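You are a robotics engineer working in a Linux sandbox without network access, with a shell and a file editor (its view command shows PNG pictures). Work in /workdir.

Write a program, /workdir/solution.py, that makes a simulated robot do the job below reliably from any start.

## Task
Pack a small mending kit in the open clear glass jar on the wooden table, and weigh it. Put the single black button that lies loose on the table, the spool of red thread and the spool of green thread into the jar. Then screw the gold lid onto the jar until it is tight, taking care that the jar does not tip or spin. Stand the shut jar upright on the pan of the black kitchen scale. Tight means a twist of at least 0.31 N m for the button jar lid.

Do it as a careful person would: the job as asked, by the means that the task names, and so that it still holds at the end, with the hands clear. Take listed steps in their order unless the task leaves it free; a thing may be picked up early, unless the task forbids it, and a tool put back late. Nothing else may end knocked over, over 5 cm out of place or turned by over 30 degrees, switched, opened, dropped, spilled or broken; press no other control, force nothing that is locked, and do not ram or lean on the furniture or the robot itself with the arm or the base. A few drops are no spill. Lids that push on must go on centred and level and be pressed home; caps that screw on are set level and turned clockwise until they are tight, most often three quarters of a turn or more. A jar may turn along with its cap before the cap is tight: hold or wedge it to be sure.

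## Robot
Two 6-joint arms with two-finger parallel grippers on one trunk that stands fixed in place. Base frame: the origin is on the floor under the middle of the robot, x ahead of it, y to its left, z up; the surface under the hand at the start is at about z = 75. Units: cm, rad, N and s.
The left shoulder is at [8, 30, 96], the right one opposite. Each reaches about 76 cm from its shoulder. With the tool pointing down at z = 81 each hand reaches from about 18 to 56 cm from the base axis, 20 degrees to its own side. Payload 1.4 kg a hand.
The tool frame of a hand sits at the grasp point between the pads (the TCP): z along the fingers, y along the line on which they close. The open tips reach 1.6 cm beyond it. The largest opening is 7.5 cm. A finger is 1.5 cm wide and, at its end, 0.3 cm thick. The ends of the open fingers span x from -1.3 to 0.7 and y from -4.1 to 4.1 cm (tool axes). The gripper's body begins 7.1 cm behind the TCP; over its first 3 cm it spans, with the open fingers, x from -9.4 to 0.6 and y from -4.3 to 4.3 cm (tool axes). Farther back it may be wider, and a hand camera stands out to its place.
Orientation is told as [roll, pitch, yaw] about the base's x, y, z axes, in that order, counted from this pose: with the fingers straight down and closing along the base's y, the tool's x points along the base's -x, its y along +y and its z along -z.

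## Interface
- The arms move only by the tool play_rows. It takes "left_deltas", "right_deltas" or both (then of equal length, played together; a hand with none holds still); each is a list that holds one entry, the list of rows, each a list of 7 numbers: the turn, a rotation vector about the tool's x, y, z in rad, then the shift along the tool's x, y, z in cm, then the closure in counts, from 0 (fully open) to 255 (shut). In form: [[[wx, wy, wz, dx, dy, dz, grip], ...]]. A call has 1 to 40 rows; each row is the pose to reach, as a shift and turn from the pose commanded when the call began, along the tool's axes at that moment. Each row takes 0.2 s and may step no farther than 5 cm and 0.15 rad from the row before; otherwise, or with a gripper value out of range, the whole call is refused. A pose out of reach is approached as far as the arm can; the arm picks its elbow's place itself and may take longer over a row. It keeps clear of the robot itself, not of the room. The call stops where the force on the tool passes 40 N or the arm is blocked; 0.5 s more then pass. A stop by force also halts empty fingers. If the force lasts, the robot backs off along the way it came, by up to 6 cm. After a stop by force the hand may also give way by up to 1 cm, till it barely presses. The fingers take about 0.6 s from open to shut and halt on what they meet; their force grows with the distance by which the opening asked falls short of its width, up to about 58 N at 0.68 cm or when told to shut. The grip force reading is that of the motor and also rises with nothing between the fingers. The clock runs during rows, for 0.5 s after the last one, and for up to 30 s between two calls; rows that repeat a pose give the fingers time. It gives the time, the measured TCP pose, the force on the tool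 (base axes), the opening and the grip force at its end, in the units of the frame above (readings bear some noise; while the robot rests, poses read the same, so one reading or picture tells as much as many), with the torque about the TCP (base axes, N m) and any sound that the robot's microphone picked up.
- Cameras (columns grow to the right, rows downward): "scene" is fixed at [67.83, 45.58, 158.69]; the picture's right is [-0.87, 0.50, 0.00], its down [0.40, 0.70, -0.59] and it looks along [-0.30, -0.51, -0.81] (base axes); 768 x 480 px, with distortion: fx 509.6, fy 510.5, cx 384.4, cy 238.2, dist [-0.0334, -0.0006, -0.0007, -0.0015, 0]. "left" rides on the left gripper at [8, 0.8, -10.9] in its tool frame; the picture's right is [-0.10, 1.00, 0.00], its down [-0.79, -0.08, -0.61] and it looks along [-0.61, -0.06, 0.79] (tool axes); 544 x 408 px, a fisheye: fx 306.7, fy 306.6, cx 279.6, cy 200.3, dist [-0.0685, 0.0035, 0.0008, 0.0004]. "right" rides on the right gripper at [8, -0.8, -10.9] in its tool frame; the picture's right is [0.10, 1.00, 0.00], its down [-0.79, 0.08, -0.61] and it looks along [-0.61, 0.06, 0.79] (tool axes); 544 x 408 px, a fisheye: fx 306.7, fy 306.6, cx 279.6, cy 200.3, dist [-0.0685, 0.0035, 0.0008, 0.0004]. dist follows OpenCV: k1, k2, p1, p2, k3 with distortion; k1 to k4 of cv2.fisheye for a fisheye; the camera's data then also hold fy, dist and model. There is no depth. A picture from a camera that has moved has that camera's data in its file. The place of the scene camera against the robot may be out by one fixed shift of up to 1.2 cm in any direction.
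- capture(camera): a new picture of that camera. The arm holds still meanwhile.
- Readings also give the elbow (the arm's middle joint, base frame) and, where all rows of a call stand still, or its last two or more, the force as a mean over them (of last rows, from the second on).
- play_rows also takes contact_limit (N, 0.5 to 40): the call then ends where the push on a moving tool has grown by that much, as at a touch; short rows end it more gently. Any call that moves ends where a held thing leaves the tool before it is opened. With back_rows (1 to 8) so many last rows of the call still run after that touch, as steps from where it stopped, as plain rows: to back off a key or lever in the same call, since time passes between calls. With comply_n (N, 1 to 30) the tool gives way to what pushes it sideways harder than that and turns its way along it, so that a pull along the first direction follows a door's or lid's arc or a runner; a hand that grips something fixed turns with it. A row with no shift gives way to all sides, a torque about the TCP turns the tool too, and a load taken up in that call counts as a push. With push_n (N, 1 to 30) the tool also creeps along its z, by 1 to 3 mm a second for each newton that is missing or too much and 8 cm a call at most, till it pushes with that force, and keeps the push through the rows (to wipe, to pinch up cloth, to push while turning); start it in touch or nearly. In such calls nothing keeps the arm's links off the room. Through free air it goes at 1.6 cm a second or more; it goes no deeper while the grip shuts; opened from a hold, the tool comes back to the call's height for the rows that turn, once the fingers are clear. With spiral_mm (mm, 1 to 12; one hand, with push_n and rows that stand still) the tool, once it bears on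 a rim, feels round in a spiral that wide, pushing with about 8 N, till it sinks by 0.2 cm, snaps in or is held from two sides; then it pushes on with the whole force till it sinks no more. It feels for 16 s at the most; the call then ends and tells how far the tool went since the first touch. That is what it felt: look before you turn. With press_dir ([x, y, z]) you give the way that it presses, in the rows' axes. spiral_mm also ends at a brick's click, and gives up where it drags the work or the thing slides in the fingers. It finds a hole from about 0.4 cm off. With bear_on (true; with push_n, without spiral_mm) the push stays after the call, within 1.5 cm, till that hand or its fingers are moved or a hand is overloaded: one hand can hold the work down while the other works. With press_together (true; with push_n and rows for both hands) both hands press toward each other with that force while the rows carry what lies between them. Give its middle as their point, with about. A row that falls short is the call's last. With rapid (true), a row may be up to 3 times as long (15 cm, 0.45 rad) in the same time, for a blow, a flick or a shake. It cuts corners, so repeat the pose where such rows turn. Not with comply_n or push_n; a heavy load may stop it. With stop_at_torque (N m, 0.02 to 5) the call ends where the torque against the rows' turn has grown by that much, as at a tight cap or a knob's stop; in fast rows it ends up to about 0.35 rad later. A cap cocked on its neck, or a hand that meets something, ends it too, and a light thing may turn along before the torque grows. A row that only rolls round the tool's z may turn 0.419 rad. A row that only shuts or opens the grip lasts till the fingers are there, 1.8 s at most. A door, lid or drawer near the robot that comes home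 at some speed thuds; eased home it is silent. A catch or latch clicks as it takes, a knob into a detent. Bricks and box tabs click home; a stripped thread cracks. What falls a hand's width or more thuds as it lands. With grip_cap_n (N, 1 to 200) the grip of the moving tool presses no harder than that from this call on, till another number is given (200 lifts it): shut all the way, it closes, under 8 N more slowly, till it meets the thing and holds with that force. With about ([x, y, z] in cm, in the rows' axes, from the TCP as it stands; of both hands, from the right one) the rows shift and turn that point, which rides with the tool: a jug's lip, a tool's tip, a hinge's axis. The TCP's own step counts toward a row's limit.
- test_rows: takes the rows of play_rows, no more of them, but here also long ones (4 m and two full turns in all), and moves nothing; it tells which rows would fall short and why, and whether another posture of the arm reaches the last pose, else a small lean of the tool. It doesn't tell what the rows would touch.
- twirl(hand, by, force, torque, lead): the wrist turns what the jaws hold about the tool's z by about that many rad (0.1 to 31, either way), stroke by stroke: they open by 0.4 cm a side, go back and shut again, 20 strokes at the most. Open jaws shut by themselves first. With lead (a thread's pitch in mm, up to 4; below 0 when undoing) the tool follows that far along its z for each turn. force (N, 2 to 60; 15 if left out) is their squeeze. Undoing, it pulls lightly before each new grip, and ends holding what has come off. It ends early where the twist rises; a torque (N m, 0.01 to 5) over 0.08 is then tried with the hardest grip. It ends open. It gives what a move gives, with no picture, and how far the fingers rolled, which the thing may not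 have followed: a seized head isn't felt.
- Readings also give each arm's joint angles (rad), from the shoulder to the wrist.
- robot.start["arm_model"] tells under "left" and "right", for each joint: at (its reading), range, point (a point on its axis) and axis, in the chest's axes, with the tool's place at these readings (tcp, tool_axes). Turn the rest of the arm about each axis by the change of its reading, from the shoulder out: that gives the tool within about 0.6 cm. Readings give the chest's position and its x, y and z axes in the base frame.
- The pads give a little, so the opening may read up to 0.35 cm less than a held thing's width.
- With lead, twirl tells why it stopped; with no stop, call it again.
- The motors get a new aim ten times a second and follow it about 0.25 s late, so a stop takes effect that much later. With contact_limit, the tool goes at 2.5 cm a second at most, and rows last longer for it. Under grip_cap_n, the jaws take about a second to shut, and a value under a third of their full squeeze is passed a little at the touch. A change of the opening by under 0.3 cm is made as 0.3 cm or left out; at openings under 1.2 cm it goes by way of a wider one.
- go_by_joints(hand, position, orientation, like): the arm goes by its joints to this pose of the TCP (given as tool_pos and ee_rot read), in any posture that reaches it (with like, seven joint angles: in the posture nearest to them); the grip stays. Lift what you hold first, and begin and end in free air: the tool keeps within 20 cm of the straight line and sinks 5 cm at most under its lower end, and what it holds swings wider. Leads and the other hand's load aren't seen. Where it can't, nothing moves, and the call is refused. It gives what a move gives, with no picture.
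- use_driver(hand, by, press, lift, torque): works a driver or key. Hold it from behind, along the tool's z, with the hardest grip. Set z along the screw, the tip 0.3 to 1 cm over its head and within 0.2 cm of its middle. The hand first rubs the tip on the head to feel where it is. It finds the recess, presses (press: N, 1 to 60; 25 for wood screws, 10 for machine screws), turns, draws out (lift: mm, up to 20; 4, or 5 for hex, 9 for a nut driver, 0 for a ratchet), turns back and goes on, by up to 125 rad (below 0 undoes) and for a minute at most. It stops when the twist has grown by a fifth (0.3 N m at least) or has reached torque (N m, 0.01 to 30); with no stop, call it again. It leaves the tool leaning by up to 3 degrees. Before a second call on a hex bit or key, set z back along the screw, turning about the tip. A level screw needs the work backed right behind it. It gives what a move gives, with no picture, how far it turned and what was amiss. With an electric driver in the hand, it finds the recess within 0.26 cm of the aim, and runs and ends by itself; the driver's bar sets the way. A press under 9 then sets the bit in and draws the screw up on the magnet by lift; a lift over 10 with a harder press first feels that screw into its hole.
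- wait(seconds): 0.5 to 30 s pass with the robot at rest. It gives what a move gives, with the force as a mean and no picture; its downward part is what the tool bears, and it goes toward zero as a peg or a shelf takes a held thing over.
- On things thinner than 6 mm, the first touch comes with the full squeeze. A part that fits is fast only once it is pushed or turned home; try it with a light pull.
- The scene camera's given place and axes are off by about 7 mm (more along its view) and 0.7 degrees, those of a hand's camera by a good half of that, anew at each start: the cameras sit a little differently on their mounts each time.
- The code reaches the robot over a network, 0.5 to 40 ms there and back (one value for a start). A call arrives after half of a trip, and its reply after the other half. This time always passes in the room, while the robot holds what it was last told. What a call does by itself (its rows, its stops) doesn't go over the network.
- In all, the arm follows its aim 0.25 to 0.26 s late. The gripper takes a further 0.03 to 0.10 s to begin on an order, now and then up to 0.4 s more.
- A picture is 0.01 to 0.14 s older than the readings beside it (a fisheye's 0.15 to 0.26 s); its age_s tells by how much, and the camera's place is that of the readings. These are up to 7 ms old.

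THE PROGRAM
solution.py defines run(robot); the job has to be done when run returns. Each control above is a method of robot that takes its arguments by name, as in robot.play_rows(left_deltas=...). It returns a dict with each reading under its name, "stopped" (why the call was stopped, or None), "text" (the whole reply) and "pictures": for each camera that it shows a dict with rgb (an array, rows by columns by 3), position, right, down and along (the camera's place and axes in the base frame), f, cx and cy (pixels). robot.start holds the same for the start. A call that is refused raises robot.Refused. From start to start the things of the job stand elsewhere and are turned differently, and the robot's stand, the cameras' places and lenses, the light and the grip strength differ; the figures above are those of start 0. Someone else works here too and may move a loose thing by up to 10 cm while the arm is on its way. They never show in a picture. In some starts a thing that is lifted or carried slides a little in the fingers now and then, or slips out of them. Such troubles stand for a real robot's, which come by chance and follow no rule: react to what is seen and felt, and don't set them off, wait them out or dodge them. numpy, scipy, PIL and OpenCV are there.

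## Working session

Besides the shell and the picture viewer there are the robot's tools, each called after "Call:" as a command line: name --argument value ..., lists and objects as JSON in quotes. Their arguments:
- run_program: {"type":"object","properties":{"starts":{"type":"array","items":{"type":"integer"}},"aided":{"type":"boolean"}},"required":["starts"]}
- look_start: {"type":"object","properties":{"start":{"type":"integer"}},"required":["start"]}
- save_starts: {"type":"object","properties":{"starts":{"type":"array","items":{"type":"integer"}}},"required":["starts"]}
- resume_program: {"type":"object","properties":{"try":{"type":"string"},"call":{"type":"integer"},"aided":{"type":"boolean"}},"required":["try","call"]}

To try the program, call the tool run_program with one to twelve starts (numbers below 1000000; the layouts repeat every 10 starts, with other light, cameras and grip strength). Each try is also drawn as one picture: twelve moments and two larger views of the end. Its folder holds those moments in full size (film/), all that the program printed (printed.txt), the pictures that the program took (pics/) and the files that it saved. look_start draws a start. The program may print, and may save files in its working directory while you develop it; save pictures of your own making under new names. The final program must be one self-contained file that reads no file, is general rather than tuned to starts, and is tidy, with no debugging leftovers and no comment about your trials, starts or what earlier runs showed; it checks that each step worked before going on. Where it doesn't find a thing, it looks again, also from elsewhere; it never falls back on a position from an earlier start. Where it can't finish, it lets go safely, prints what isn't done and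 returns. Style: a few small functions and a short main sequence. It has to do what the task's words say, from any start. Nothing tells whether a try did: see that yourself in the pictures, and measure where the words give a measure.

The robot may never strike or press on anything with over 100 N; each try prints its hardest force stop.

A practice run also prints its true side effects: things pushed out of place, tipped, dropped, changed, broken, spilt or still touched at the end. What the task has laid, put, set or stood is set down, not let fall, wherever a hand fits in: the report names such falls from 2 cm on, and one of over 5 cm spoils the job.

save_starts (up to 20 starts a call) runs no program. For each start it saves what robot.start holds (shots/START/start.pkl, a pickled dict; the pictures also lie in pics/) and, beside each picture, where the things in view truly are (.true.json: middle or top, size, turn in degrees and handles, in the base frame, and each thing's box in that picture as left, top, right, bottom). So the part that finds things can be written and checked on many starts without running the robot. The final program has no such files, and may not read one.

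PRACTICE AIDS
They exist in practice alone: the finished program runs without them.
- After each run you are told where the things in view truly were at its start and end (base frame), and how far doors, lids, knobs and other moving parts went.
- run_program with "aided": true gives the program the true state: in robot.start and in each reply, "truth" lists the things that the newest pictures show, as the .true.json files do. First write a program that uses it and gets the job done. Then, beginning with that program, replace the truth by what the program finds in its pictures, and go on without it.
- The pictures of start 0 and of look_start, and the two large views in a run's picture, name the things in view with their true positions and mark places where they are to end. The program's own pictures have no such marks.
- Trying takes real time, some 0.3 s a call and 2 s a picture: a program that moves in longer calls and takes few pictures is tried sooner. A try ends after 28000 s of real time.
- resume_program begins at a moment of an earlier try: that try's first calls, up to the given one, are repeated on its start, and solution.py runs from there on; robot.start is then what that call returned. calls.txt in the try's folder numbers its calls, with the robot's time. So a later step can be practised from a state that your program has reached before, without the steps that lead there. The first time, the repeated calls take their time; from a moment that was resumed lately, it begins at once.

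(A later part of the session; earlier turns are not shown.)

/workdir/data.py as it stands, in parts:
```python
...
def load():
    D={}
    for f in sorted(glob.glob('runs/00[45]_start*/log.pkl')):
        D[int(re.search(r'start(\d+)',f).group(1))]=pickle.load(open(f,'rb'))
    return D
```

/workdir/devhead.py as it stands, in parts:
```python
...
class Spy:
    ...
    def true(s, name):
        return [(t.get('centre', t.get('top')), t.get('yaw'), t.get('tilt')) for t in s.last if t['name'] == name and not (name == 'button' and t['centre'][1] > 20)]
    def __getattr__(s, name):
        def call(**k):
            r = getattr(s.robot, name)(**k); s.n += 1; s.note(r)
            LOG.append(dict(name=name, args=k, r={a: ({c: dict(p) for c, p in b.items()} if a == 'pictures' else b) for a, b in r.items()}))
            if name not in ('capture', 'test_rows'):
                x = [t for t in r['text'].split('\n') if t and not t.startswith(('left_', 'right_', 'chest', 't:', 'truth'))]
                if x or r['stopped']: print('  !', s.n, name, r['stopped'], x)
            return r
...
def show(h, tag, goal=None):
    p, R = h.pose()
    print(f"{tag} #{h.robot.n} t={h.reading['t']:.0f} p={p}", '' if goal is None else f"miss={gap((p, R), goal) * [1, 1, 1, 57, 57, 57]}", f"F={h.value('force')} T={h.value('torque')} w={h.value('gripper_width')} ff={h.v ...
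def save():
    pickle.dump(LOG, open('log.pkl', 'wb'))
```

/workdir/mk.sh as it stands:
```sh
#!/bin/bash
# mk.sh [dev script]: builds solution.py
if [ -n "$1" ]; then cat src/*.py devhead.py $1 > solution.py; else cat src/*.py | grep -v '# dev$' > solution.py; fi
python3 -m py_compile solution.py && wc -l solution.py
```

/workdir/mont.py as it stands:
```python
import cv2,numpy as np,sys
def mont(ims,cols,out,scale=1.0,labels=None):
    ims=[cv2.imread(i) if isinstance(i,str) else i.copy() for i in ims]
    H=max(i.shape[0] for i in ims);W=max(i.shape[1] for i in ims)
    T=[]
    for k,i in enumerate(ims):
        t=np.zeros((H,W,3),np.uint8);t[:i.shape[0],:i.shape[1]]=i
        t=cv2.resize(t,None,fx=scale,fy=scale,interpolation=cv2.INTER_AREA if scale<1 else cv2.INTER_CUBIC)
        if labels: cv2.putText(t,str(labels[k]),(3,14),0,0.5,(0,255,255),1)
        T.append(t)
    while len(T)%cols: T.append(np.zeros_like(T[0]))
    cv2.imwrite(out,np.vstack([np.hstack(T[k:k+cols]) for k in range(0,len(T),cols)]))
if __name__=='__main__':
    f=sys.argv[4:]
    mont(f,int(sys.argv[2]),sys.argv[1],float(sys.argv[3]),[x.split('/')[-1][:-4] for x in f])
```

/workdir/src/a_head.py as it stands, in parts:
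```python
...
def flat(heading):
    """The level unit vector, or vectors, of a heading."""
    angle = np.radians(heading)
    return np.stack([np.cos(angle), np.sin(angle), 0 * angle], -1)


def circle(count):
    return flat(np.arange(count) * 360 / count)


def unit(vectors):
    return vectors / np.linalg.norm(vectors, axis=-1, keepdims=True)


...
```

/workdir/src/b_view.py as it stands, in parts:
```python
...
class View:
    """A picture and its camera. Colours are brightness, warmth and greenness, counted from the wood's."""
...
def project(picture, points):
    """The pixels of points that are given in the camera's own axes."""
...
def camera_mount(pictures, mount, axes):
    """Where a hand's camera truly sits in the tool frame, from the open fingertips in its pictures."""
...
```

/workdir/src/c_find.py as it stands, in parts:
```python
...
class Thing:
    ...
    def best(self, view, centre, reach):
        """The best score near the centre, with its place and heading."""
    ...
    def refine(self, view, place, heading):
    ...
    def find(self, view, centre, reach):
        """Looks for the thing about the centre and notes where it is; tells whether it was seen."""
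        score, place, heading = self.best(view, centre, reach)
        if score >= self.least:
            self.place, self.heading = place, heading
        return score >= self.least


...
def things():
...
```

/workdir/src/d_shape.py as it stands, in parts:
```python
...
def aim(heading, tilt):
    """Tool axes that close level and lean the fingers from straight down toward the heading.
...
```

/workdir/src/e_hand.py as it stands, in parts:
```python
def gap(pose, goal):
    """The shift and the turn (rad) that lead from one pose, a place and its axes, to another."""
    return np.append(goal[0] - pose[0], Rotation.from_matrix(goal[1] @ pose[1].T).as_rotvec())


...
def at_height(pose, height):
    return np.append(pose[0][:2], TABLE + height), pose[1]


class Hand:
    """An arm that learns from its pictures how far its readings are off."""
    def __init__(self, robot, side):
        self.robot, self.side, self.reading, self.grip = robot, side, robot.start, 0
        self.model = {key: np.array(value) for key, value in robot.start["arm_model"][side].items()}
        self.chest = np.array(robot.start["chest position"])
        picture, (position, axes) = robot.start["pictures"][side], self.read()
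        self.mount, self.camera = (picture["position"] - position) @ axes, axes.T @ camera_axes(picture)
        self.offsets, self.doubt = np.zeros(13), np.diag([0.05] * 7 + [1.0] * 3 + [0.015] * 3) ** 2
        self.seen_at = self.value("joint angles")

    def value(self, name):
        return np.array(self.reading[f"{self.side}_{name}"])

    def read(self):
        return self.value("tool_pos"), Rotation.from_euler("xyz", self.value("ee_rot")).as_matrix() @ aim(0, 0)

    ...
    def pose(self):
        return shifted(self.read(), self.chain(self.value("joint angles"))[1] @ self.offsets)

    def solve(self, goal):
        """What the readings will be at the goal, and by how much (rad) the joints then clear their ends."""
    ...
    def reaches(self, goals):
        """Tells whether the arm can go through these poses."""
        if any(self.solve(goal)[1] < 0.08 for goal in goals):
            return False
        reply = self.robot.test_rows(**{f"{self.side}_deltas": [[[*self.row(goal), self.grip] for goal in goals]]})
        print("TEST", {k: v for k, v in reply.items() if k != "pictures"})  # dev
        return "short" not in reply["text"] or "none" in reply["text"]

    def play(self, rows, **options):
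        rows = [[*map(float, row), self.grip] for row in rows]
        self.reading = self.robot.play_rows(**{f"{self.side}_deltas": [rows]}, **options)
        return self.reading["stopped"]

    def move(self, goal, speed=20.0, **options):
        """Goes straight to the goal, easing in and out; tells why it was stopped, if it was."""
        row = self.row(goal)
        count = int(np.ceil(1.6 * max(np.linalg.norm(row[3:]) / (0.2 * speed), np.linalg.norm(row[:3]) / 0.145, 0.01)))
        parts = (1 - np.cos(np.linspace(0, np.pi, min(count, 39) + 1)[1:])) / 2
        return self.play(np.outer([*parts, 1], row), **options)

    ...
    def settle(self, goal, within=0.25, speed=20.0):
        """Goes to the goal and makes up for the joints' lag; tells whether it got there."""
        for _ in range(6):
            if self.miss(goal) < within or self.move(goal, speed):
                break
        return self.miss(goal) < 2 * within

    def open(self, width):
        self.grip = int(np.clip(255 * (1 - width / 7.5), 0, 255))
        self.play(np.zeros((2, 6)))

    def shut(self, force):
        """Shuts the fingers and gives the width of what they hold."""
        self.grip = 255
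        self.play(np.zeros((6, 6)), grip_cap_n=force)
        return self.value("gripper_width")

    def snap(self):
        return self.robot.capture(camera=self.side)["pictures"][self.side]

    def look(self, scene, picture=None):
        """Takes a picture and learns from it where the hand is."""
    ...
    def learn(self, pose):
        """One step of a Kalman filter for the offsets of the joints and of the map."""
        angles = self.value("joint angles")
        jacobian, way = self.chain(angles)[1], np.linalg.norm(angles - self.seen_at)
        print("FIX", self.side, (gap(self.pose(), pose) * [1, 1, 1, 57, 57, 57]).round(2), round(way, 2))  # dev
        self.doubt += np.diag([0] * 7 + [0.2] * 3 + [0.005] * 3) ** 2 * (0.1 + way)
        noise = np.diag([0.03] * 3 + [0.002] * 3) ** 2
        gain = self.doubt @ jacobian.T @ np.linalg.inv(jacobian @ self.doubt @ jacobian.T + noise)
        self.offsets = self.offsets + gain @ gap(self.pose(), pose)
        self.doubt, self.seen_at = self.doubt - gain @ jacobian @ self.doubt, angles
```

```bash
cd /workdir && python3 - <<'EOF'
import json,glob
for s in range(20):
    T={}
    for f in glob.glob(f'shots/{s}/pics/*.true.json'):
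        for t in json.load(open(f))['things']:
            c=t.get('centre',t.get('top'))
            if t['name'] in('button','thread spool','button jar','button jar lid','kitchen scale pan','glue stick') and not(t['name']=='button' and c[2]>75.5): T[(t['name'],tuple(c[:2]))]=1
    if s<10 or s==11: print(s,' '.join(f"{n.split()[-1]}{c}" for n,c in sorted(T)))
EOF
sed -i "s/if t and not t.startswith(('left_', 'right_', 'chest', 't:', 'truth'))/if t and not t.startswith(('left_', 'right_', 'chest', 't:', 'truth')) and 'joints allow' not in t/" devhead.py
cat > x2.py <<'EOF'
def run(robot):
    R = Hand(robot, 'right'); P = lambda *a: np.array(a, float)
    out = []
    for y in (-18, -30, -5):
      for az, tilt in ((0, 0), (0, 20), (0, -15), (45, 0), (90, 0), (90, 20), (-90, 0), (110, 20)):
        for z in (76, 79, 83, 88, 93):
            if y != -18 and z not in (76, 88): continue
            xs = np.arange(34, 12, -0.75)
            A = aim(az, tilt); p0, R0 = R.read()
            rows = [[*(gap((p0, R0), (P(x, y, z), A))[3:] @ R0), *((P(x, y, z) - p0) @ R0), 100] for x in xs]
            r = robot.test_rows(right_deltas=[[list(map(float, w)) for w in rows]])
            out.append((y, az, tilt, z, xs, r['text'])); print(y, az, tilt, z, r['text'][:330].replace('\n', '|'))
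    pickle.dump(out, open('probe.pkl', 'wb'))
EOF
./mk.sh x2.py
```

```text
0 button(29.3, -6.5) jar(43.1, 1.0) lid(41.0, 10.0) pan(69.8, 4.8) spool(38.0, -19.4) spool(47.7, -27.2)
1 button(28.6, -16.9) jar(40.7, 0.9) lid(41.0, 20.0) stick(57.0, -40.0) pan(69.8, 14.8) spool(29.6, -23.9) spool(47.1, -18.0)
2 button(22.4, -21.6) jar(41.3, -12.4) pan(64.8, 4.8) spool(27.6, -9.9) spool(30.9, -25.8)
3 button(19.1, -1.9) jar(37.2, 3.3) lid(36.0, 20.0) stick(52.0, -40.0) pan(64.8, 14.8) spool(35.0, -27.3) spool(35.5, -12.1)
4 button(37.1, -3.4) jar(40.3, -10.2) lid(41.0, 15.0) pan(69.8, 9.8) spool(37.5, -20.5) spool(47.5, -20.5)
5 button(33.3, -20.7) jar(35.5, -8.7) lid(46.0, 10.0) pan(74.8, 4.8) spool(31.6, -28.4) spool(49.5, -30.0)
6 button(31.7, -18.6) jar(37.0, 4.4) lid(41.0, 20.0) stick(57.0, -40.0) pan(69.8, 14.8) spool(33.1, -7.2) spool(43.6, -24.5)
7 button(37.6, -11.6) jar(37.8, -3.5) lid(46.0, 10.0) stick(62.0, -50.0) pan(74.8, 4.8) spool(40.9, -33.7) spool(47.6, -23.9)
8 button(22.0, 7.5) jar(35.1, 6.7) lid(36.0, 20.0) stick(52.0, -40.0) pan(64.8, 14.8) spool(22.4, -17.2) spool(31.7, -23.3)
9 button(28.3, 1.9) jar(47.1, -2.9) lid(41.0, 15.0) pan(69.8, 9.8) spool(23.1, -26.9) spool(35.5, -20.1)
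11 button(28.6, -16.9) jar(40.7, 0.9) lid(41.0, 20.0) stick(57.0, -40.0) pan(69.8, 14.8) spool(29.6, -23.9) spool(47.1, -18.0)
504 solution.py
```

Call:
run_program --starts '[1]'

```text
start 1: the program ran to its end; ended at 2 s after 72 calls; force stops 0; side effects: none; picture: runs/007_start1/film.png
truly, at the start (base frame, cm): button middle [28.6, -16.9, 75.2], turned 157.0 degrees; button jar middle [40.7, 0.9, 79.9], turned 133.0 degrees; thread spool middle [47.1, -18.0, 77.1], turned 128.0 degrees; thread spool middle [29.6, -23.9, 77.1], turned 110.0 degrees; kitchen scale pan top [69.8, 14.8, 76.8], turned -96.0 degrees; button jar lid middle [41.0, 20.0, 75.7], turned -180.0 degrees; button middle [53.7, 34.0, 76.6], turned 116.0 degrees; button middle [53.7, 34.0, 75.9], turned 180.0 degrees; button middle [54.3, 32.9, 76.2], turned -69.0 degrees; button dish middle [55.0, 34.0, 77.1], turned -180.0 degrees; button middle [54.3, 35.1, 76.2], turned 5.0 degrees; button middle [55.7, 32.9, 76.6], turned 42.0 degrees; blank card middle [55.0, -28.0, 75.0], turned -102.0 degrees; button middle [55.7, 35.1, 76.6], turned 79.0 degrees; button middle [56.3, 34.0, 76.2], turned -32.0 degrees; glue stick middle [57.0, -40.0, 79.8], turned -180.0 degrees
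truly, at the end (base frame, cm): button middle [28.6, -16.9, 75.2], turned 157.0 degrees; button jar middle [40.7, 0.9, 79.9], turned 133.0 degrees; thread spool middle [47.1, -18.0, 77.1], turned 128.0 degrees; thread spool middle [29.6, -23.9, 77.1], turned 110.0 degrees; kitchen scale pan top [69.8, 14.8, 76.8], turned -96.0 degrees; button jar lid middle [41.0, 20.0, 75.7], turned -180.0 degrees; button middle [53.7, 34.0, 76.6], turned 116.0 degrees; button middle [53.7, 34.0, 75.9], turned 180.0 degrees; button middle [54.3, 32.9, 76.2], turned -69.0 degrees; button dish middle [55.0, 34.0, 77.1], turned -180.0 degrees; button middle [54.3, 35.1, 76.2], turned 5.0 degrees; button middle [55.7, 32.9, 76.6], turned 42.0 degrees; blank card middle [55.0, -28.0, 75.0], turned -102.0 degrees; button middle [55.7, 35.1, 76.6], turned 79.0 degrees; button middle [56.3, 34.0, 76.2], turned -32.0 degrees; glue stick middle [57.0, -40.0, 79.8], turned -180.0 degrees
 26, 27, 28, 29, 30 (row 21: the arm would meet the robot's body; short by 1.0 cm and 0.0 rad; no clear posture reaches the last pose from here)
-5 0 0 76 right hand would fall short: row 24, 25, 26, 27, 28, 29, 30 (row 24: the arm would meet the robot's body; short by 0.4 cm and 0.0 rad; no clear posture reaches the last pose from here)
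-5 0 0 88 every row is in reach
-5 0 20 76 right hand would fall short: row 7, 8, 9, 10, 11, 12, 13, 14, 15, 16, 17, 18, 19, 20, 21, 22, 23, 24, 25, 26, 27, 28, 29, 30 (row 7: the arm would meet the robot's body; short by 0.8 cm and 0.0 rad; no clear posture reaches the last pose from here)
-5 0 20 88 every row is in reach
-5 0 -15 76 right hand would fall short: row 26, 27, 28, 29, 30 (row 26: the arm would meet the robot's body; short by 0.9 cm and 0.0 rad; no clear posture reaches the last pose from here)
-5 0 -15 88 every row is in reach
-5 45 0 76 right hand would fall short: row 19, 20, 21, 22, 23, 24, 25, 26, 27, 28, 29, 30 (row 19: the arm would meet the robot's body; short by 0.8 cm and 0.0 rad; no clear posture reaches the last pose from here)
-5 45 0 88 every row is in reach
-5 90 0 76 right hand would fall short: row 17, 18, 19, 20, 21, 22, 23, 24, 25, 26, 27, 28, 29, 30 (row 17: the arm would meet the robot's body; short by 0.8 cm and 0.0 rad; no clear posture reaches the last pose from here)
-5 90 0 88 every row is in reach
-5 90 20 76 right hand would fall short: row 17, 18, 19, 20, 21, 22, 23, 24, 25, 26, 27, 28, 29, 30 (row 17: the arm would meet the robot's body; short by 0.8 cm and 0.0 rad; no clear posture reaches the last pose from here)
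-5 90 20 88 every row is in reach
-5 -90 0 76 right hand would fall short: row 1, 2, 3, 4, 5, 6, 7, 8, 9, 10, 11, 12, 13, 14, 15, 16, 17, 18, 19, 20, 21, 22, 23, 24, 25, 26, 27, 28, 29, 30 (row 1: joint 6 at its end (1 is at the shoulder); short by 1.8 cm and 0.105 rad; no clear posture reaches the last pose from here)
-5 -90 0 88 right hand would fall short: row 1, 2, 3, 4, 5, 6, 7, 8, 9, 10, 11, 12, 13, 14, 15, 16, 17, 18, 19, 20, 21, 22, 23, 24, 25, 26, 27, 28, 29, 30 (row 1: joint 6 at its end (1 is at the shoulder); short by 1.6 cm and 0.105 rad; no clear posture reaches the last pose from here)
-5 110 20 76 right hand would fall short: row 14, 15, 16, 17, 18, 19, 20, 21, 22, 23, 24, 25, 26, 27, 28, 29, 30 (row 14: the arm would meet the robot's body; short by 0.4 cm and 0.0 rad; no clear posture reaches the last pose from here)
-5 110 20 88 every row is in reach
```

```bash
cd /workdir && python3 - <<'EOF'
import pickle,re
O=pickle.load(open('runs/007_start1/probe.pkl','rb'))
T={}
for y,az,t,z,xs,txt in O:
    m=re.search(r'\(row (\d+): ([^;]*); short by ([\d.]+)',txt)
    if not m: s='ok'
    else:
        k=int(m.group(1)); s=f"{xs[min(k-1,len(xs)-1)]+min(.75,float(m.group(3))):.1f}{'b' if 'body' in m.group(2) else '('+m.group(2)[:7]+')'}"
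    T.setdefault((y,az,t),[]).append(f"z{z}:{s}")
for k,v in T.items(): print(k,*v)
EOF
```

```text
(-18, 0, 0) z76:17.5b z79:17.1b z83:17.1b z88:ok z93:ok
(-18, 0, 20) z76:30.2b z79:28.0b z83:18.1b z88:ok z93:ok
(-18, 0, -15) z76:16.0b z79:16.8b z83:17.4b z88:ok z93:ok
(-18, 45, 0) z76:21.2b z79:21.2b z83:20.4b z88:16.7b z93:ok
(-18, 90, 0) z76:22.8b z79:22.8b z83:21.2b z88:ok z93:ok
(-18, 90, 20) z76:22.8b z79:22.8b z83:21.8b z88:ok z93:ok
(-18, -90, 0) z76:22.8b z79:22.8b z83:21.2b z88:19.8(joint 6) z93:19.8(joint 6)
(-18, 110, 20) z76:24.6b z79:23.5b z83:21.8b z88:ok z93:ok
(-30, 0, 0) z76:20.5b z88:22.0b
(-30, 0, 20) z76:30.2b z88:26.5b
(-30, 0, -15) z76:16.6b z88:18.6b
(-30, 45, 0) z76:21.2b z88:16.3b
(-30, 90, 0) z76:22.8b z88:18.9b
(-30, 90, 20) z76:22.8b z88:19.0b
(-30, -90, 0) z76:22.8b z88:19.0b
(-30, 110, 20) z76:24.6b z88:19.8b
(-5, 0, 0) z76:17.1b z88:ok
(-5, 0, 20) z76:30.2b z88:ok
(-5, 0, -15) z76:16.0b z88:ok
(-5, 45, 0) z76:21.2b z88:ok
(-5, 90, 0) z76:22.8b z88:ok
(-5, 90, 20) z76:22.8b z88:ok
(-5, -90, 0) z76:34.8(joint 6) z88:34.8(joint 6)
(-5, 110, 20) z76:24.6b z88:ok
```

```bash
cd /workdir && cat > t10.py <<'EOF'
from ev import *
from mont import mont
x1,yw,z0,z1=map(float,sys.argv[1:5]); T=[]
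for s in (0,2,5,7):
    st=pickle.load(open(f'shots/{s}/start.pkl','rb')); v=View(st['pictures']['scene']); im=v.picture['rgb'][...,::-1].copy()
    im=(255*(im/255.)**0.6).astype(np.uint8)
    for a,b in (((x1,-yw,z1),(x1,yw,z1)),((x1,-yw,z0),(x1,yw,z0)),((x1,yw,z1),(-8,yw,z1)),((x1,-yw,z1),(-8,-yw,z1))):
        for u in project(v.picture,(np.linspace(a,b,25)-v.position)@v.axes): cv2.circle(im,tuple(u.round().astype(int)),1,(0,255,0),-1)
    u=project(v.picture,(np.array([12,0,83])-v.position)@v.axes).astype(int); x0=np.clip(u[0]-240,0,288); y0=np.clip(u[1]-190,0,100)
    T.append(im[y0:y0+380,x0:x0+480]); print(s,v.position,st['chest position'])
mont(T,2,'v/a.png',1.25)
EOF
python3 t10.py 15.5 40 81 84.5
```

```text
0 [ 67.83  45.58 158.69] [-0.01, -0.02, 96.01]
2 [ 82.06  51.7  141.62] [-0.0, 0.01, 95.99]
5 [ 86.18  61.97 133.42] [0.02, -0.02, 96.0]
7 [ 91.25 -55.86 140.96] [-0.01, -0.0, 95.98]
```

View /workdir/v/a.png

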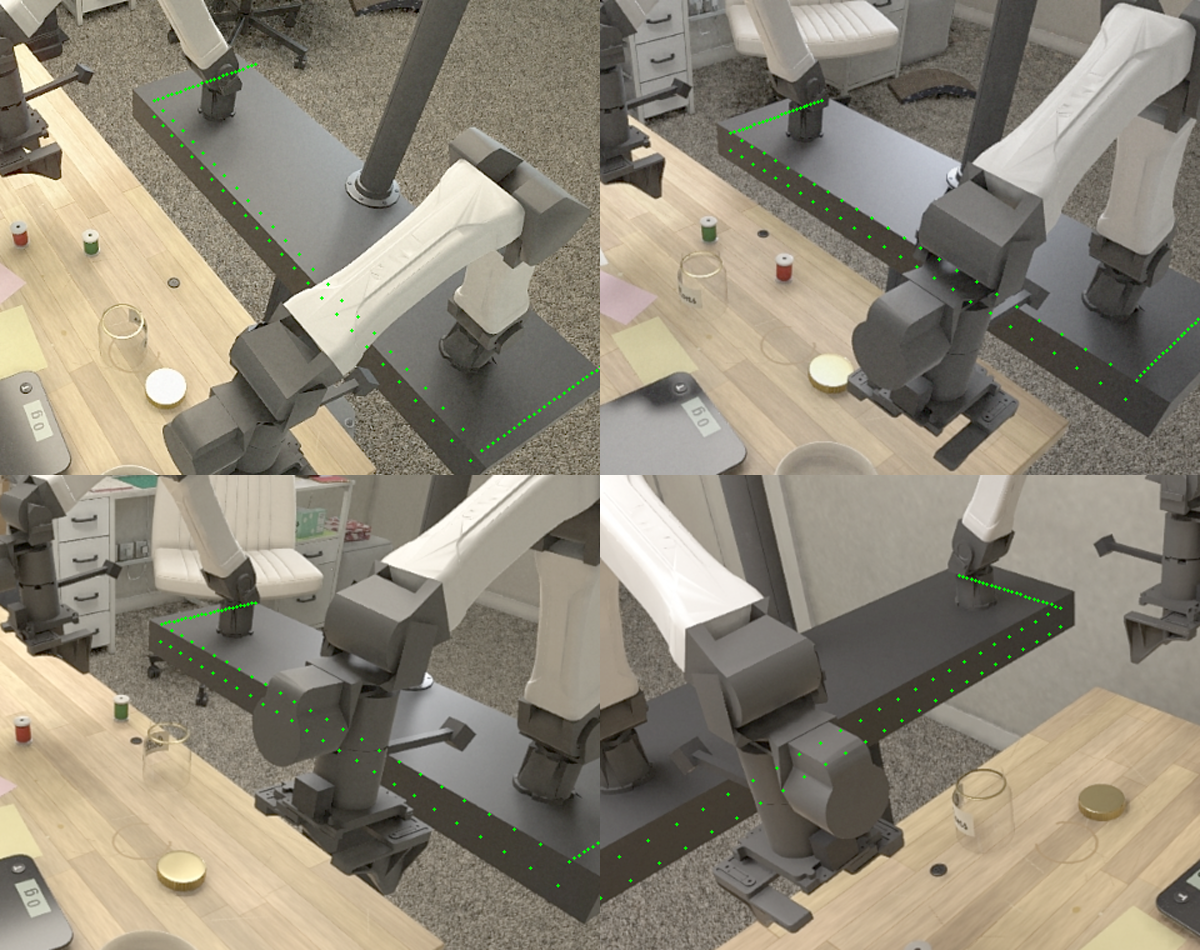

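```bash
cd /workdir && cat > t11.py <<'EOF'
from ev import *
from scipy.optimize import least_squares
V={}
for s in (0,2,5,7):
    v=View(pickle.load(open(f'shots/{s}/start.pkl','rb'))['pictures']['scene']); u=project(v.picture,(np.array([12,0,83])-v.position)@v.axes).astype(int)
    V[s]=(v,np.array([np.clip(u[0]-240,0,288),np.clip(u[1]-190,0,100)]))
obs=[(0,-1,1,(133,85)),(2,-1,1,(117,125)),(5,-1,1,(148,148)),(2,1,1,(548,400)),(5,1,1,(586,405)),(7,1,1,(475,116)),(0,-1,0,(134,114)),(2,-1,0,(119,152)),(5,-1,0,(150,175)),(2,1,0,(548,436)),(5,1,0,(584,447)),(7,1,0,(474,149))]
f=lambda g:np.concatenate([project(V[s][0].picture,(np.array([g[0],a*g[1],g[2+t]])-V[s][0].position)@V[s][0].axes)-(np.array(u)/1.25+V[s][1]) for s,a,t,u in obs])
r=least_squares(f,[15,42,80,85]); print(r.x,r.fun.round(0))
EOF
python3 t11.py
```

```text
[16.68 43.41 79.33 84.78] [ 5.  5. -2.  2. -2. -4.  9. -0.  7.  1.  2.  8.  4.  1. -3.  1. -4. -5. -5. -5. -7. -3.  3.  5.]
```

```bash
cd /workdir && cat > t12.py <<'EOF'
exec(''.join(open(f'src/{f}.py').read() for f in('a_head','b_view','c_find','d_shape','e_hand')))
import pickle
np.set_printoptions(suppress=True,linewidth=200,precision=2)
class Rb: start=pickle.load(open('shots/0/start.pkl','rb'))
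L,R=Hand(Rb,'left'),Hand(Rb,'right'); P=lambda *a: np.array(a,float)
def plane(hand, place):
    x, y, _ = place - hand.chest - hand.model["point"][0]
    return np.degrees(np.arctan2(y, x))
if __name__=='__main__':
  for dh in (0,-50,50):
    print('heading rel',dh,' x=',list(range(28,50,3)))
    for y in (20,15,10,5,0,-5,-10):
        print(y,[ '%.2f/%.2f'%tuple(L.solve((P(x,y,z),aim(plane(L,P(x,y,0))+dh,0)))[1] for z in (85.3,88)) for x in range(28,50,3)])
EOF
python3 t12.py
```

```text
heading rel 0  x= [28, 31, 34, 37, 40, 43, 46, 49]
20 ['0.73/0.62', '0.71/0.60', '0.67/0.57', '0.62/0.53', '0.57/0.47', '0.50/0.40', '0.41/0.32', '0.29/0.19']
15 ['0.71/0.60', '0.68/0.58', '0.64/0.54', '0.59/0.49', '0.53/0.43', '0.45/0.36', '0.35/0.26', '0.22/0.10']
10 ['0.67/0.57', '0.63/0.54', '0.59/0.50', '0.54/0.44', '0.47/0.38', '0.38/0.28', '0.26/0.16', '0.01/-1.00']
5 ['0.61/0.51', '0.57/0.47', '0.52/0.43', '0.45/0.36', '0.37/0.28', '0.27/0.16', '0.06/-1.00', '-1.00/-1.00']
0 ['0.53/0.43', '0.48/0.39', '0.42/0.33', '0.34/0.24', '0.23/0.12', '-1.00/-1.00', '-1.00/-1.00', '-1.00/-1.00']
-5 ['0.41/0.31', '0.34/0.25', '0.26/0.15', '0.12/-1.00', '-1.00/-1.00', '-1.00/-1.00', '-1.00/-1.00', '-1.00/-1.00']
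-10 ['0.21/0.09', '0.07/-1.00', '-1.00/-1.00', '-1.00/-1.00', '-1.00/-1.00', '-1.00/-1.00', '-1.00/-1.00', '-1.00/-1.00']
heading rel -50  x= [28, 31, 34, 37, 40, 43, 46, 49]
20 ['0.74/0.63', '0.72/0.61', '0.69/0.59', '0.65/0.55', '0.60/0.50', '0.53/0.44', '0.45/0.36', '0.36/0.26']
15 ['0.72/0.61', '0.70/0.59', '0.66/0.56', '0.62/0.52', '0.56/0.47', '0.49/0.40', '0.41/0.32', '0.29/0.19']
10 ['0.69/0.59', '0.66/0.56', '0.62/0.52', '0.57/0.47', '0.51/0.41', '0.43/0.34', '0.33/0.23', '0.18/0.06']
5 ['0.64/0.54', '0.60/0.50', '0.55/0.46', '0.50/0.40', '0.43/0.33', '0.34/0.24', '0.20/0.09', '-1.00/-1.00']
0 ['0.56/0.47', '0.52/0.42', '0.46/0.37', '0.40/0.30', '0.30/0.20', '0.17/0.03', '-1.00/-1.00', '-1.00/-1.00']
-5 ['0.45/0.36', '0.40/0.30', '0.33/0.23', '0.23/0.12', '0.03/-1.00', '-1.00/-1.00', '-1.00/-1.00', '-1.00/-1.00']
-10 ['0.29/0.19', '0.20/0.08', '0.03/-1.00', '-1.00/-1.00', '-1.00/-1.00', '-1.00/-1.00', '-1.00/-1.00', '-1.00/-1.00']
heading rel 50  x= [28, 31, 34, 37, 40, 43, 46, 49]
20 ['0.74/0.63', '0.72/0.61', '0.69/0.59', '0.65/0.55', '0.60/0.50', '0.53/0.44', '0.46/0.36', '0.36/0.26']
15 ['0.72/0.61', '0.70/0.59', '0.66/0.56', '0.62/0.52', '0.56/0.47', '0.49/0.40', '0.41/0.31', '0.29/0.19']
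10 ['0.69/0.59', '0.66/0.56', '0.62/0.52', '0.57/0.47', '0.51/0.42', '0.43/0.34', '0.33/0.23', '0.18/0.06']
5 ['0.64/0.54', '0.60/0.50', '0.55/0.46', '0.50/0.40', '0.43/0.33', '0.34/0.24', '0.20/0.08', '-1.00/-1.00']
0 ['0.56/0.47', '0.52/0.42', '0.46/0.37', '0.40/0.30', '0.30/0.20', '0.17/0.03', '-1.00/-1.00', '-1.00/-1.00']
-5 ['0.45/0.36', '0.40/0.30', '0.33/0.23', '0.23/0.12', '0.04/-1.00', '-1.00/-1.00', '-1.00/-1.00', '-1.00/-1.00']
-10 ['0.29/0.19', '0.20/0.09', '0.03/-1.00', '-1.00/-1.00', '-1.00/-1.00', '-1.00/-1.00', '-1.00/-1.00', '-1.00/-1.00']
```

```bash
cd /workdir && sed -i '/print("FIX"/d' src/e_hand.py && python3 - <<'EOF'
s=open('/workdir/src/e_hand.py').read()
s=s.replace('''        print("TEST", {k: v for k, v in reply.items() if k != "pictures"})  # dev
        return "short" not in reply["text"] or "none" in reply["text"]''','''        return "fall short" not in reply["text"]''')
s=s.replace('''        self.doubt += np.diag''','''        self.last = (gap(self.pose(), pose) * [1, 1, 1, 57, 57, 57]).round(2)  # dev
        self.doubt += np.diag''')
open('/workdir/src/e_hand.py','w').write(s)
EOF
cat >> devhead.py <<'EOF'
P = lambda *a: np.array(a, float)
def plane(hand, place):
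    x, y, _ = place - hand.chest - hand.model["point"][0]
    return np.degrees(np.arctan2(y, x))
def run(robot):
    robot = Spy(robot)
    try: job(robot)
    finally: save()
def freefit(th, view, place):
    d = unit(place - view.position); best = []
    for k in np.arange(-1.0, 1.01, 0.1):
        s, p, _ = th.refine(view, place + k * d, None); best.append((s, p))
    return max(best, key=lambda e: e[0])
EOF
cat > x3.py <<'EOF'
def job(robot):
    L, R = Hand(robot, 'left'), Hand(robot, 'right')
    L.move((P(22, 37, 99), aim(10, 20))); R.move((P(22, -37, 99), aim(-10, 20)))
    scene = View(robot.capture(camera='scene')['pictures']['scene'])
    th = things(); j, lid = th['jar'], th['lid']
    pics = [robot.start['pictures']['left']]
    for g in ((P(46, 14, 95), aim(-20, 10)), (P(36, 18, 98), aim(-15, 10))):
        L.move(g); pics.append(L.snap()); v = L.look(scene, pics[-1]); print(v.match, L.last)
    m = camera_mount(pics, L.mount, L.camera); print('mount', m - L.mount); L.mount = m
    v = L.look(scene)
    print('jar', j.find(v, P(42, 0, 0), 16), j.place, robot.true('button jar'))
    print('lid', lid.find(v, P(42, 15, 0), 16), lid.place, robot.true('button jar lid'))
    A = aim(plane(L, lid.place), 0)
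    L.settle(at_height((lid.place, A), 6)); v = L.look(scene); lid.find(v, lid.place, 2); s, p = freefit(lid, v, lid.place); print(lid.place, s, p, L.last)
    g = (p + P(0, 0, 0.4), A)
    L.settle(g, 0.12, 6); show(L, 'at', g); v = L.look(scene); print(L.last, freefit(lid, v, p))
    L.shut(40); show(L, 'shut', g)
    A = aim(plane(L, j.place) - 60, 0)
    L.move(at_height(g, 13.5), 10); v = L.look(scene); pos, ax = L.pose(); s, p = freefit(lid, v, pos + ax @ P(0, 0, 0.4)); print('in hand', s, (p - pos) @ ax, L.last)
    held = (p - pos) @ ax
    L.settle(at_height((j.place - 3 * flat(plane(L, j.place) - 60), A), 13.5)); v = L.look(scene); print(j.find(v, j.place, 10), j.place, freefit(j, v, j.place), L.last)
    g = at_height((j.place, A), 13); L.settle(g, 0.12); v = L.look(scene); print(j.find(v, j.place, 1), j.place, L.last); s, p = freefit(j, v, j.place); print(s, p)
    g = (p + P(0, 0, 1.6 + 1.5 + 0.3) - A @ held, A)
    L.settle(g, 0.1, 5); show(L, 'over', g); v = L.look(scene); print(L.last, freefit(j, v, p))
    L.play(np.zeros((15, 6)), push_n=4); show(L, 'pushed', g); L.look(scene); print(robot.true('button jar lid'), robot.true('button jar'))
    for i in range(7):
        L.play(np.outer(np.minimum(np.arange(1, 7), 4) * 0.1, [0, 0, 1, 0, 0, 0]), push_n=4); show(L, 'turn', g); L.snap(); print(robot.true('button jar lid'), robot.true('button jar'), L.value('joint angles')[-1])
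    for i in range(2):
        L.reading = robot.twirl(hand='left', by=6, force=30, torque=0.5, lead=3); show(L, 'twirl', g); L.snap(); print(robot.true('button jar lid'), robot.true('button jar'), L.value('joint angles')[-1])
EOF
./mk.sh x3.py
```

```text
532 solution.py
```

Call:
run_program --starts '[3]' --aided true

```text
start 3: the program ran to its end; ended at 160 s after 59 calls; force stops 0; side effects: button jar is still touched; picture: runs/008_start3/film.png
truly, at the start (base frame, cm): button middle [19.1, -1.9, 75.2], turned -65.0 degrees; button jar middle [37.2, 3.3, 79.9], turned -161.0 degrees; thread spool middle [35.5, -12.1, 77.1], turned -161.0 degrees; thread spool middle [35.0, -27.3, 77.1], turned -86.0 degrees; kitchen scale pan top [64.8, 14.8, 76.8], turned -96.0 degrees; button middle [48.7, 34.0, 76.6], turned 116.0 degrees; button middle [49.3, 32.9, 76.2], turned -69.0 degrees; button jar lid middle [36.0, 20.0, 75.7], turned -180.0 degrees; button middle [48.7, 34.0, 75.9], turned 180.0 degrees; button dish middle [50.0, 34.0, 77.1], turned -180.0 degrees; blank card middle [50.0, -28.0, 75.0], turned -102.0 degrees; button middle [49.3, 35.1, 76.2], turned 5.0 degrees; button middle [50.7, 32.9, 76.6], turned 42.0 degrees; button middle [50.7, 35.1, 76.6], turned 79.0 degrees; glue stick middle [52.0, -40.0, 79.8], turned -180.0 degrees; button middle [51.3, 34.0, 76.2], turned -32.0 degrees
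truly, at the end (base frame, cm): button middle [19.1, -1.9, 75.2], turned -65.0 degrees; button jar middle [37.9, 3.1, 79.9], turned 157.0 degrees; thread spool middle [35.5, -12.1, 77.1], turned -161.0 degrees; thread spool middle [35.0, -27.3, 77.1], turned -86.0 degrees; kitchen scale pan top [64.8, 14.8, 76.8], turned -96.0 degrees; button jar lid middle [37.9, 3.0, 84.7], turned 33.0 degrees; blank card middle [52.4, 1.0, 75.0], turned -96.0 degrees; kitchen scale tare button middle [53.9, 10.4, 76.9], slid to -0.0 (shut 0.0, open 0.2); blank card middle [51.2, -13.5, 75.0], turned -71.0 degrees; kitchen scale middle [63.0, 15.0, 75.9], turned -96.0 degrees; button middle [49.3, 32.9, 76.2], turned -69.0 degrees; ink pad middle [67.0, -14.0, 75.8], turned -90.0 degrees; button middle [50.7, 32.9, 76.6], turned 42.0 degrees; button middle [48.7, 34.0, 76.6], turned 116.0 degrees; blank card middle [50.0, -28.0, 75.0], turned -102.0 degrees; button dish middle [50.0, 34.0, 77.1], turned -180.0 degrees
truly, parts that move: kitchen scale tare button slides from 0 (shut) to 2 (open) mm: -0 at the start, -0 to -0 on the way, -0 at the end
ched as far as the arm can: row 4 (row 4: joint 6 at its end (1 is at the shoulder); short by 0.0 cm and 0.07 rad)']
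turn #46 t=56 p=[37.61  2.84 85.44] miss=[ 0.05  0.47  2.15  0.06  1.61 63.83] F=[ 2.3 -3.5  6.3] T=[0.06 0.23 0.06] w=5.98 ff=37.1
[([37.7, 3.0, 84.7], 34.0, 1)] [([37.8, 3.0, 79.9], 158.0, 1)] -2.044
  ! 48 play_rows None ['left hand out of reach, approached as far as the arm can: row 1 (row 1: joint 6 at its end (1 is at the shoulder); short by 0.0 cm and 0.105 rad)']
turn #48 t=56 p=[37.61  2.84 85.44] miss=[ 0.05  0.47  2.15  0.06  1.61 63.83] F=[ 2.4 -2.7  4.3] T=[0.01 0.19 0.06] w=5.98 ff=36.8
[([37.7, 3.0, 84.7], 34.0, 1)] [([37.8, 3.0, 79.9], 158.0, 1)] -2.044
  ! 50 play_rows None ['left hand out of reach, approached as far as the arm can: row 1 (row 1: joint 6 at its end (1 is at the shoulder); short by 0.0 cm and 0.105 rad)']
turn #50 t=57 p=[37.61  2.84 85.44] miss=[ 0.05  0.47  2.15  0.06  1.61 63.83] F=[ 1.4 -2.7  4.6] T=[0.05 0.2  0.05] w=5.98 ff=37.8
[([37.7, 3.0, 84.7], 34.0, 1)] [([37.8, 3.0, 79.9], 158.0, 1)] -2.044
  ! 52 play_rows None ['left hand out of reach, approached as far as the arm can: row 1 (row 1: joint 6 at its end (1 is at the shoulder); short by 0.0 cm and 0.105 rad)']
turn #52 t=58 p=[37.61  2.83 85.44] miss=[ 0.05  0.48  2.15  0.06  1.61 63.83] F=[ 2.5 -3.   4.7] T=[0.06 0.2  0.06] w=5.98 ff=37.8
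[([37.7, 3.0, 84.7], 34.0, 1)] [([37.8, 3.0, 79.9], 158.0, 1)] -2.044
  ! 54 play_rows None ['left hand out of reach, approached as far as the arm can: row 1 (row 1: joint 6 at its end (1 is at the shoulder); short by 0.0 cm and 0.105 rad)']
turn #54 t=59 p=[37.61  2.84 85.44] miss=[ 0.05  0.47  2.15  0.06  1.61 63.83] F=[ 2.  -3.4  4.7] T=[0.07 0.15 0.11] w=5.98 ff=36.9
[([37.7, 3.0, 84.7], 34.0, 1)] [([37.8, 3.0, 79.9], 158.0, 1)] -2.044
  ! 56 twirl the arm has no room for the strokes ['fingers rolled: 0.052', 'strokes: 3', 'stopped: the arm has no room for the strokes']
twirl #56 t=110 p=[37.3   2.75 83.66] miss=[ 0.36  0.57  3.93 -0.51  0.18 64.86] F=[1.1 0.  2.6] T=[-0.05  0.01  0.01] w=6.34 ff=26.8
[([37.9, 3.1, 84.7], 33.0, 0)] [([37.9, 3.1, 79.9], 157.0, 0)] -2.053
  ! 58 twirl the arm has no room for the strokes ['fingers rolled: 0.052', 'strokes: 3', 'stopped: the arm has no room for the strokes']
twirl #58 t=160 p=[37.06  2.55 81.33] miss=[ 0.6   0.77  6.27 -1.04 -1.35 65.26] F=[ 0.5 -0.8  2.3] T=[-0.13  0.03  0.  ] w=6.91 ff=26.2
[([37.9, 3.0, 84.7], 33.0, 0)] [([37.9, 3.1, 79.9], 157.0, 0)] -2.053
```

```bash
cd /workdir && head -30 runs/008_start3/printed.txt | cut -c1-260; ls runs/008_start3/pics | grep png | tr '\n' ' '; python3 - <<'EOF'
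import pickle,sys
from mont import mont
L=pickle.load(open('runs/008_start3/log.pkl','rb'))
C=[(i+1,l['r']['pictures']['left']['rgb'][40:330,120:440,::-1]) for i,l in enumerate(L) if l['name']=='capture' and l['args']['camera']=='left']
C=C[3:11]; mont([c for _,c in C],4,'v/a.png',1.0,[i for i,_ in C])
EOF
```

```text
0.7635185866847102 [ 0.28 -0.4   0.21 -1.61 -3.68 -1.65]
0.7161882454854154 [ 0.11 -0.26  0.23  0.01  0.25 -0.21]
mount [-0.01 -0.14 -0.1 ]
jar True [37.69  3.27 83.2 ] [([37.2, 3.3, 79.9], -161.0, 0)]
lid True [36.49 20.14 76.45] [([36.0, 20.0, 75.7], -180.0, 0)]
[36.63 20.15 76.45] 0.6848157727867168 [37.07 20.03 75.75] [-0.32  0.29  0.05 -0.11 -0.27  0.02]
at #18 t=23 p=[37.1  20.04 76.41] miss=[-0.03 -0.01 -0.26  0.12  0.08  0.1 ] F=[ 1.2 -0.3 10.4] T=[-0.39 -0.14 -0.01] w=7.49 ff=0.0
[-0.02  0.07  0.1   0.13  0.14  0.03] (np.float64(0.6531582631182304), array([37.01, 20.08, 76.08]))
shut #20 t=26 p=[37.11 20.05 76.5 ] miss=[-0.04 -0.02 -0.36 -0.01 -0.01 -0.26] F=[-2.3 -0.3 10.5] T=[ 0.   -0.17 -0.05] w=5.98 ff=38.0
in hand 0.4443373653870505 [-0.03  0.03  0.81] [ 0.11 -0.09 -0.12 -0.09  0.02  0.22]
False [37.69  3.27 83.2 ] (np.float64(0.03484014844357437), array([37.86,  4.12, 83.94])) [-0.25 -0.04 -0.25 -0.13  0.31 -0.25]
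False [37.69  3.27 83.2 ] [ 0.15  0.12 -0.01 -0.24  0.05  0.23]
0.21696963264245886 [37.68  3.27 83.38]
over #38 t=46 p=[37.51  3.32 87.48] miss=[ 0.14 -0.01  0.11 -0.17 -0.22  0.13] F=[ 0.  -0.6 -0.8] T=[-0.01  0.    0.03] w=5.98 ff=37.3
[ 0.01 -0.04 -0.01  0.05  0.06  0.07] (np.float64(0.23549269899283828), array([37.53,  3.37, 83.38]))
pushed #40 t=50 p=[37.63  3.22 86.21] miss=[0.02 0.09 1.38 0.42 0.34 0.  ] F=[ 5.6 -5.5  5.5] T=[-0.13  0.18  0.03] w=5.98 ff=37.5
[([37.3, 3.8, 85.6], 98.0, 0)] [([37.2, 3.3, 79.9], -161.0, 0)]
turn #42 t=52 p=[37.27  2.97 85.46] miss=[ 0.39  0.34  2.13  1.16  0.25 22.69] F=[-3.5  3.7  1.8] T=[ 0.01  0.04 -0.02] w=5.98 ff=37.1
[([37.2, 3.5, 84.7], 75.0, 1)] [([37.2, 3.5, 79.9], -161.0, 1)] -1.316
turn #44 t=54 p=[37.53  3.3  85.42] miss=[ 0.13  0.01  2.17 -0.2   0.74 45.45] F=[ 2.  -2.2  5.8] T=[-0.1   0.16  0.07] w=5.98 ff=37.2
[([37.6, 3.7, 84.7], 52.0, 1)] [([37.6, 3.7, 79.9], 176.0, 1)] -1.714
  ! 46 play_rows None ['left hand out of reach, approached as far as the arm can: row 4 (row 4: joint 6 at its end (1 is at the shoulder); short by 0.0 cm and 0.07 rad)']
turn #46 t=56 p=[37.61  2.84 85.44] miss=[ 0.05  0.47  2.15  0.06  1.61 63.83] F=[ 2.3 -3.5  6.3] T=[0.06 0.23 0.06] w=5.98 ff=37.1
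[([37.7, 3.0, 84.7], 34.0, 1)] [([37.8, 3.0, 79.9], 158.0, 1)] -2.044
  ! 48 play_rows None ['left hand out of reach, approached as far as the arm can: row 1 (row 1: joint 6 at its end (1 is at the shoulder); short by 0.0 cm and 0.105 rad)']
turn #48 t=56 p=[37.61  2.84 85.44] miss=[ 0.05  0.47  2.15  0.06  1.61 63.83] F=[ 2.4 -2.7  4.3] T=[0.01 0.19 0.06] w=5.98 ff=36.8
[([37.7, 3.0, 84.7], 34.0, 1)] [([37.8, 3.0, 79.9], 158.0, 1)] -2.044
  ! 50 play_rows None ['left hand out of reach, approached as far as the arm can: row 1 (row 1: joint 6 at its end (1 is at the shoulder); short by 0.0 cm and 0.105 rad)']
turn #50 t=57 p=[37.61  2.84 85.44] miss=[ 0.05  0.47  2.15  0.06  1.61 63.83] F=[ 1.4 -2.7  4.6] T=[0.05 0.2  0.05] w=5.98 ff=37.8
[([37.7, 3.0, 84.7], 34.0, 1)] [([37.8, 3.0, 79.9], 158.0, 1)] -2.044
000_left.png 000_right.png 000_scene.png 004_scene.png 006_left.png 009_left.png 010_left.png 015_left.png 023_left.png 027_left.png 035_left.png 039_left.png 047_left.png 050_left.png 052_left.png 054_left.png 057_left.png 059_left.png 061_left.png 063_left.png 065_left.png 068_left.png 071_left.png 
```

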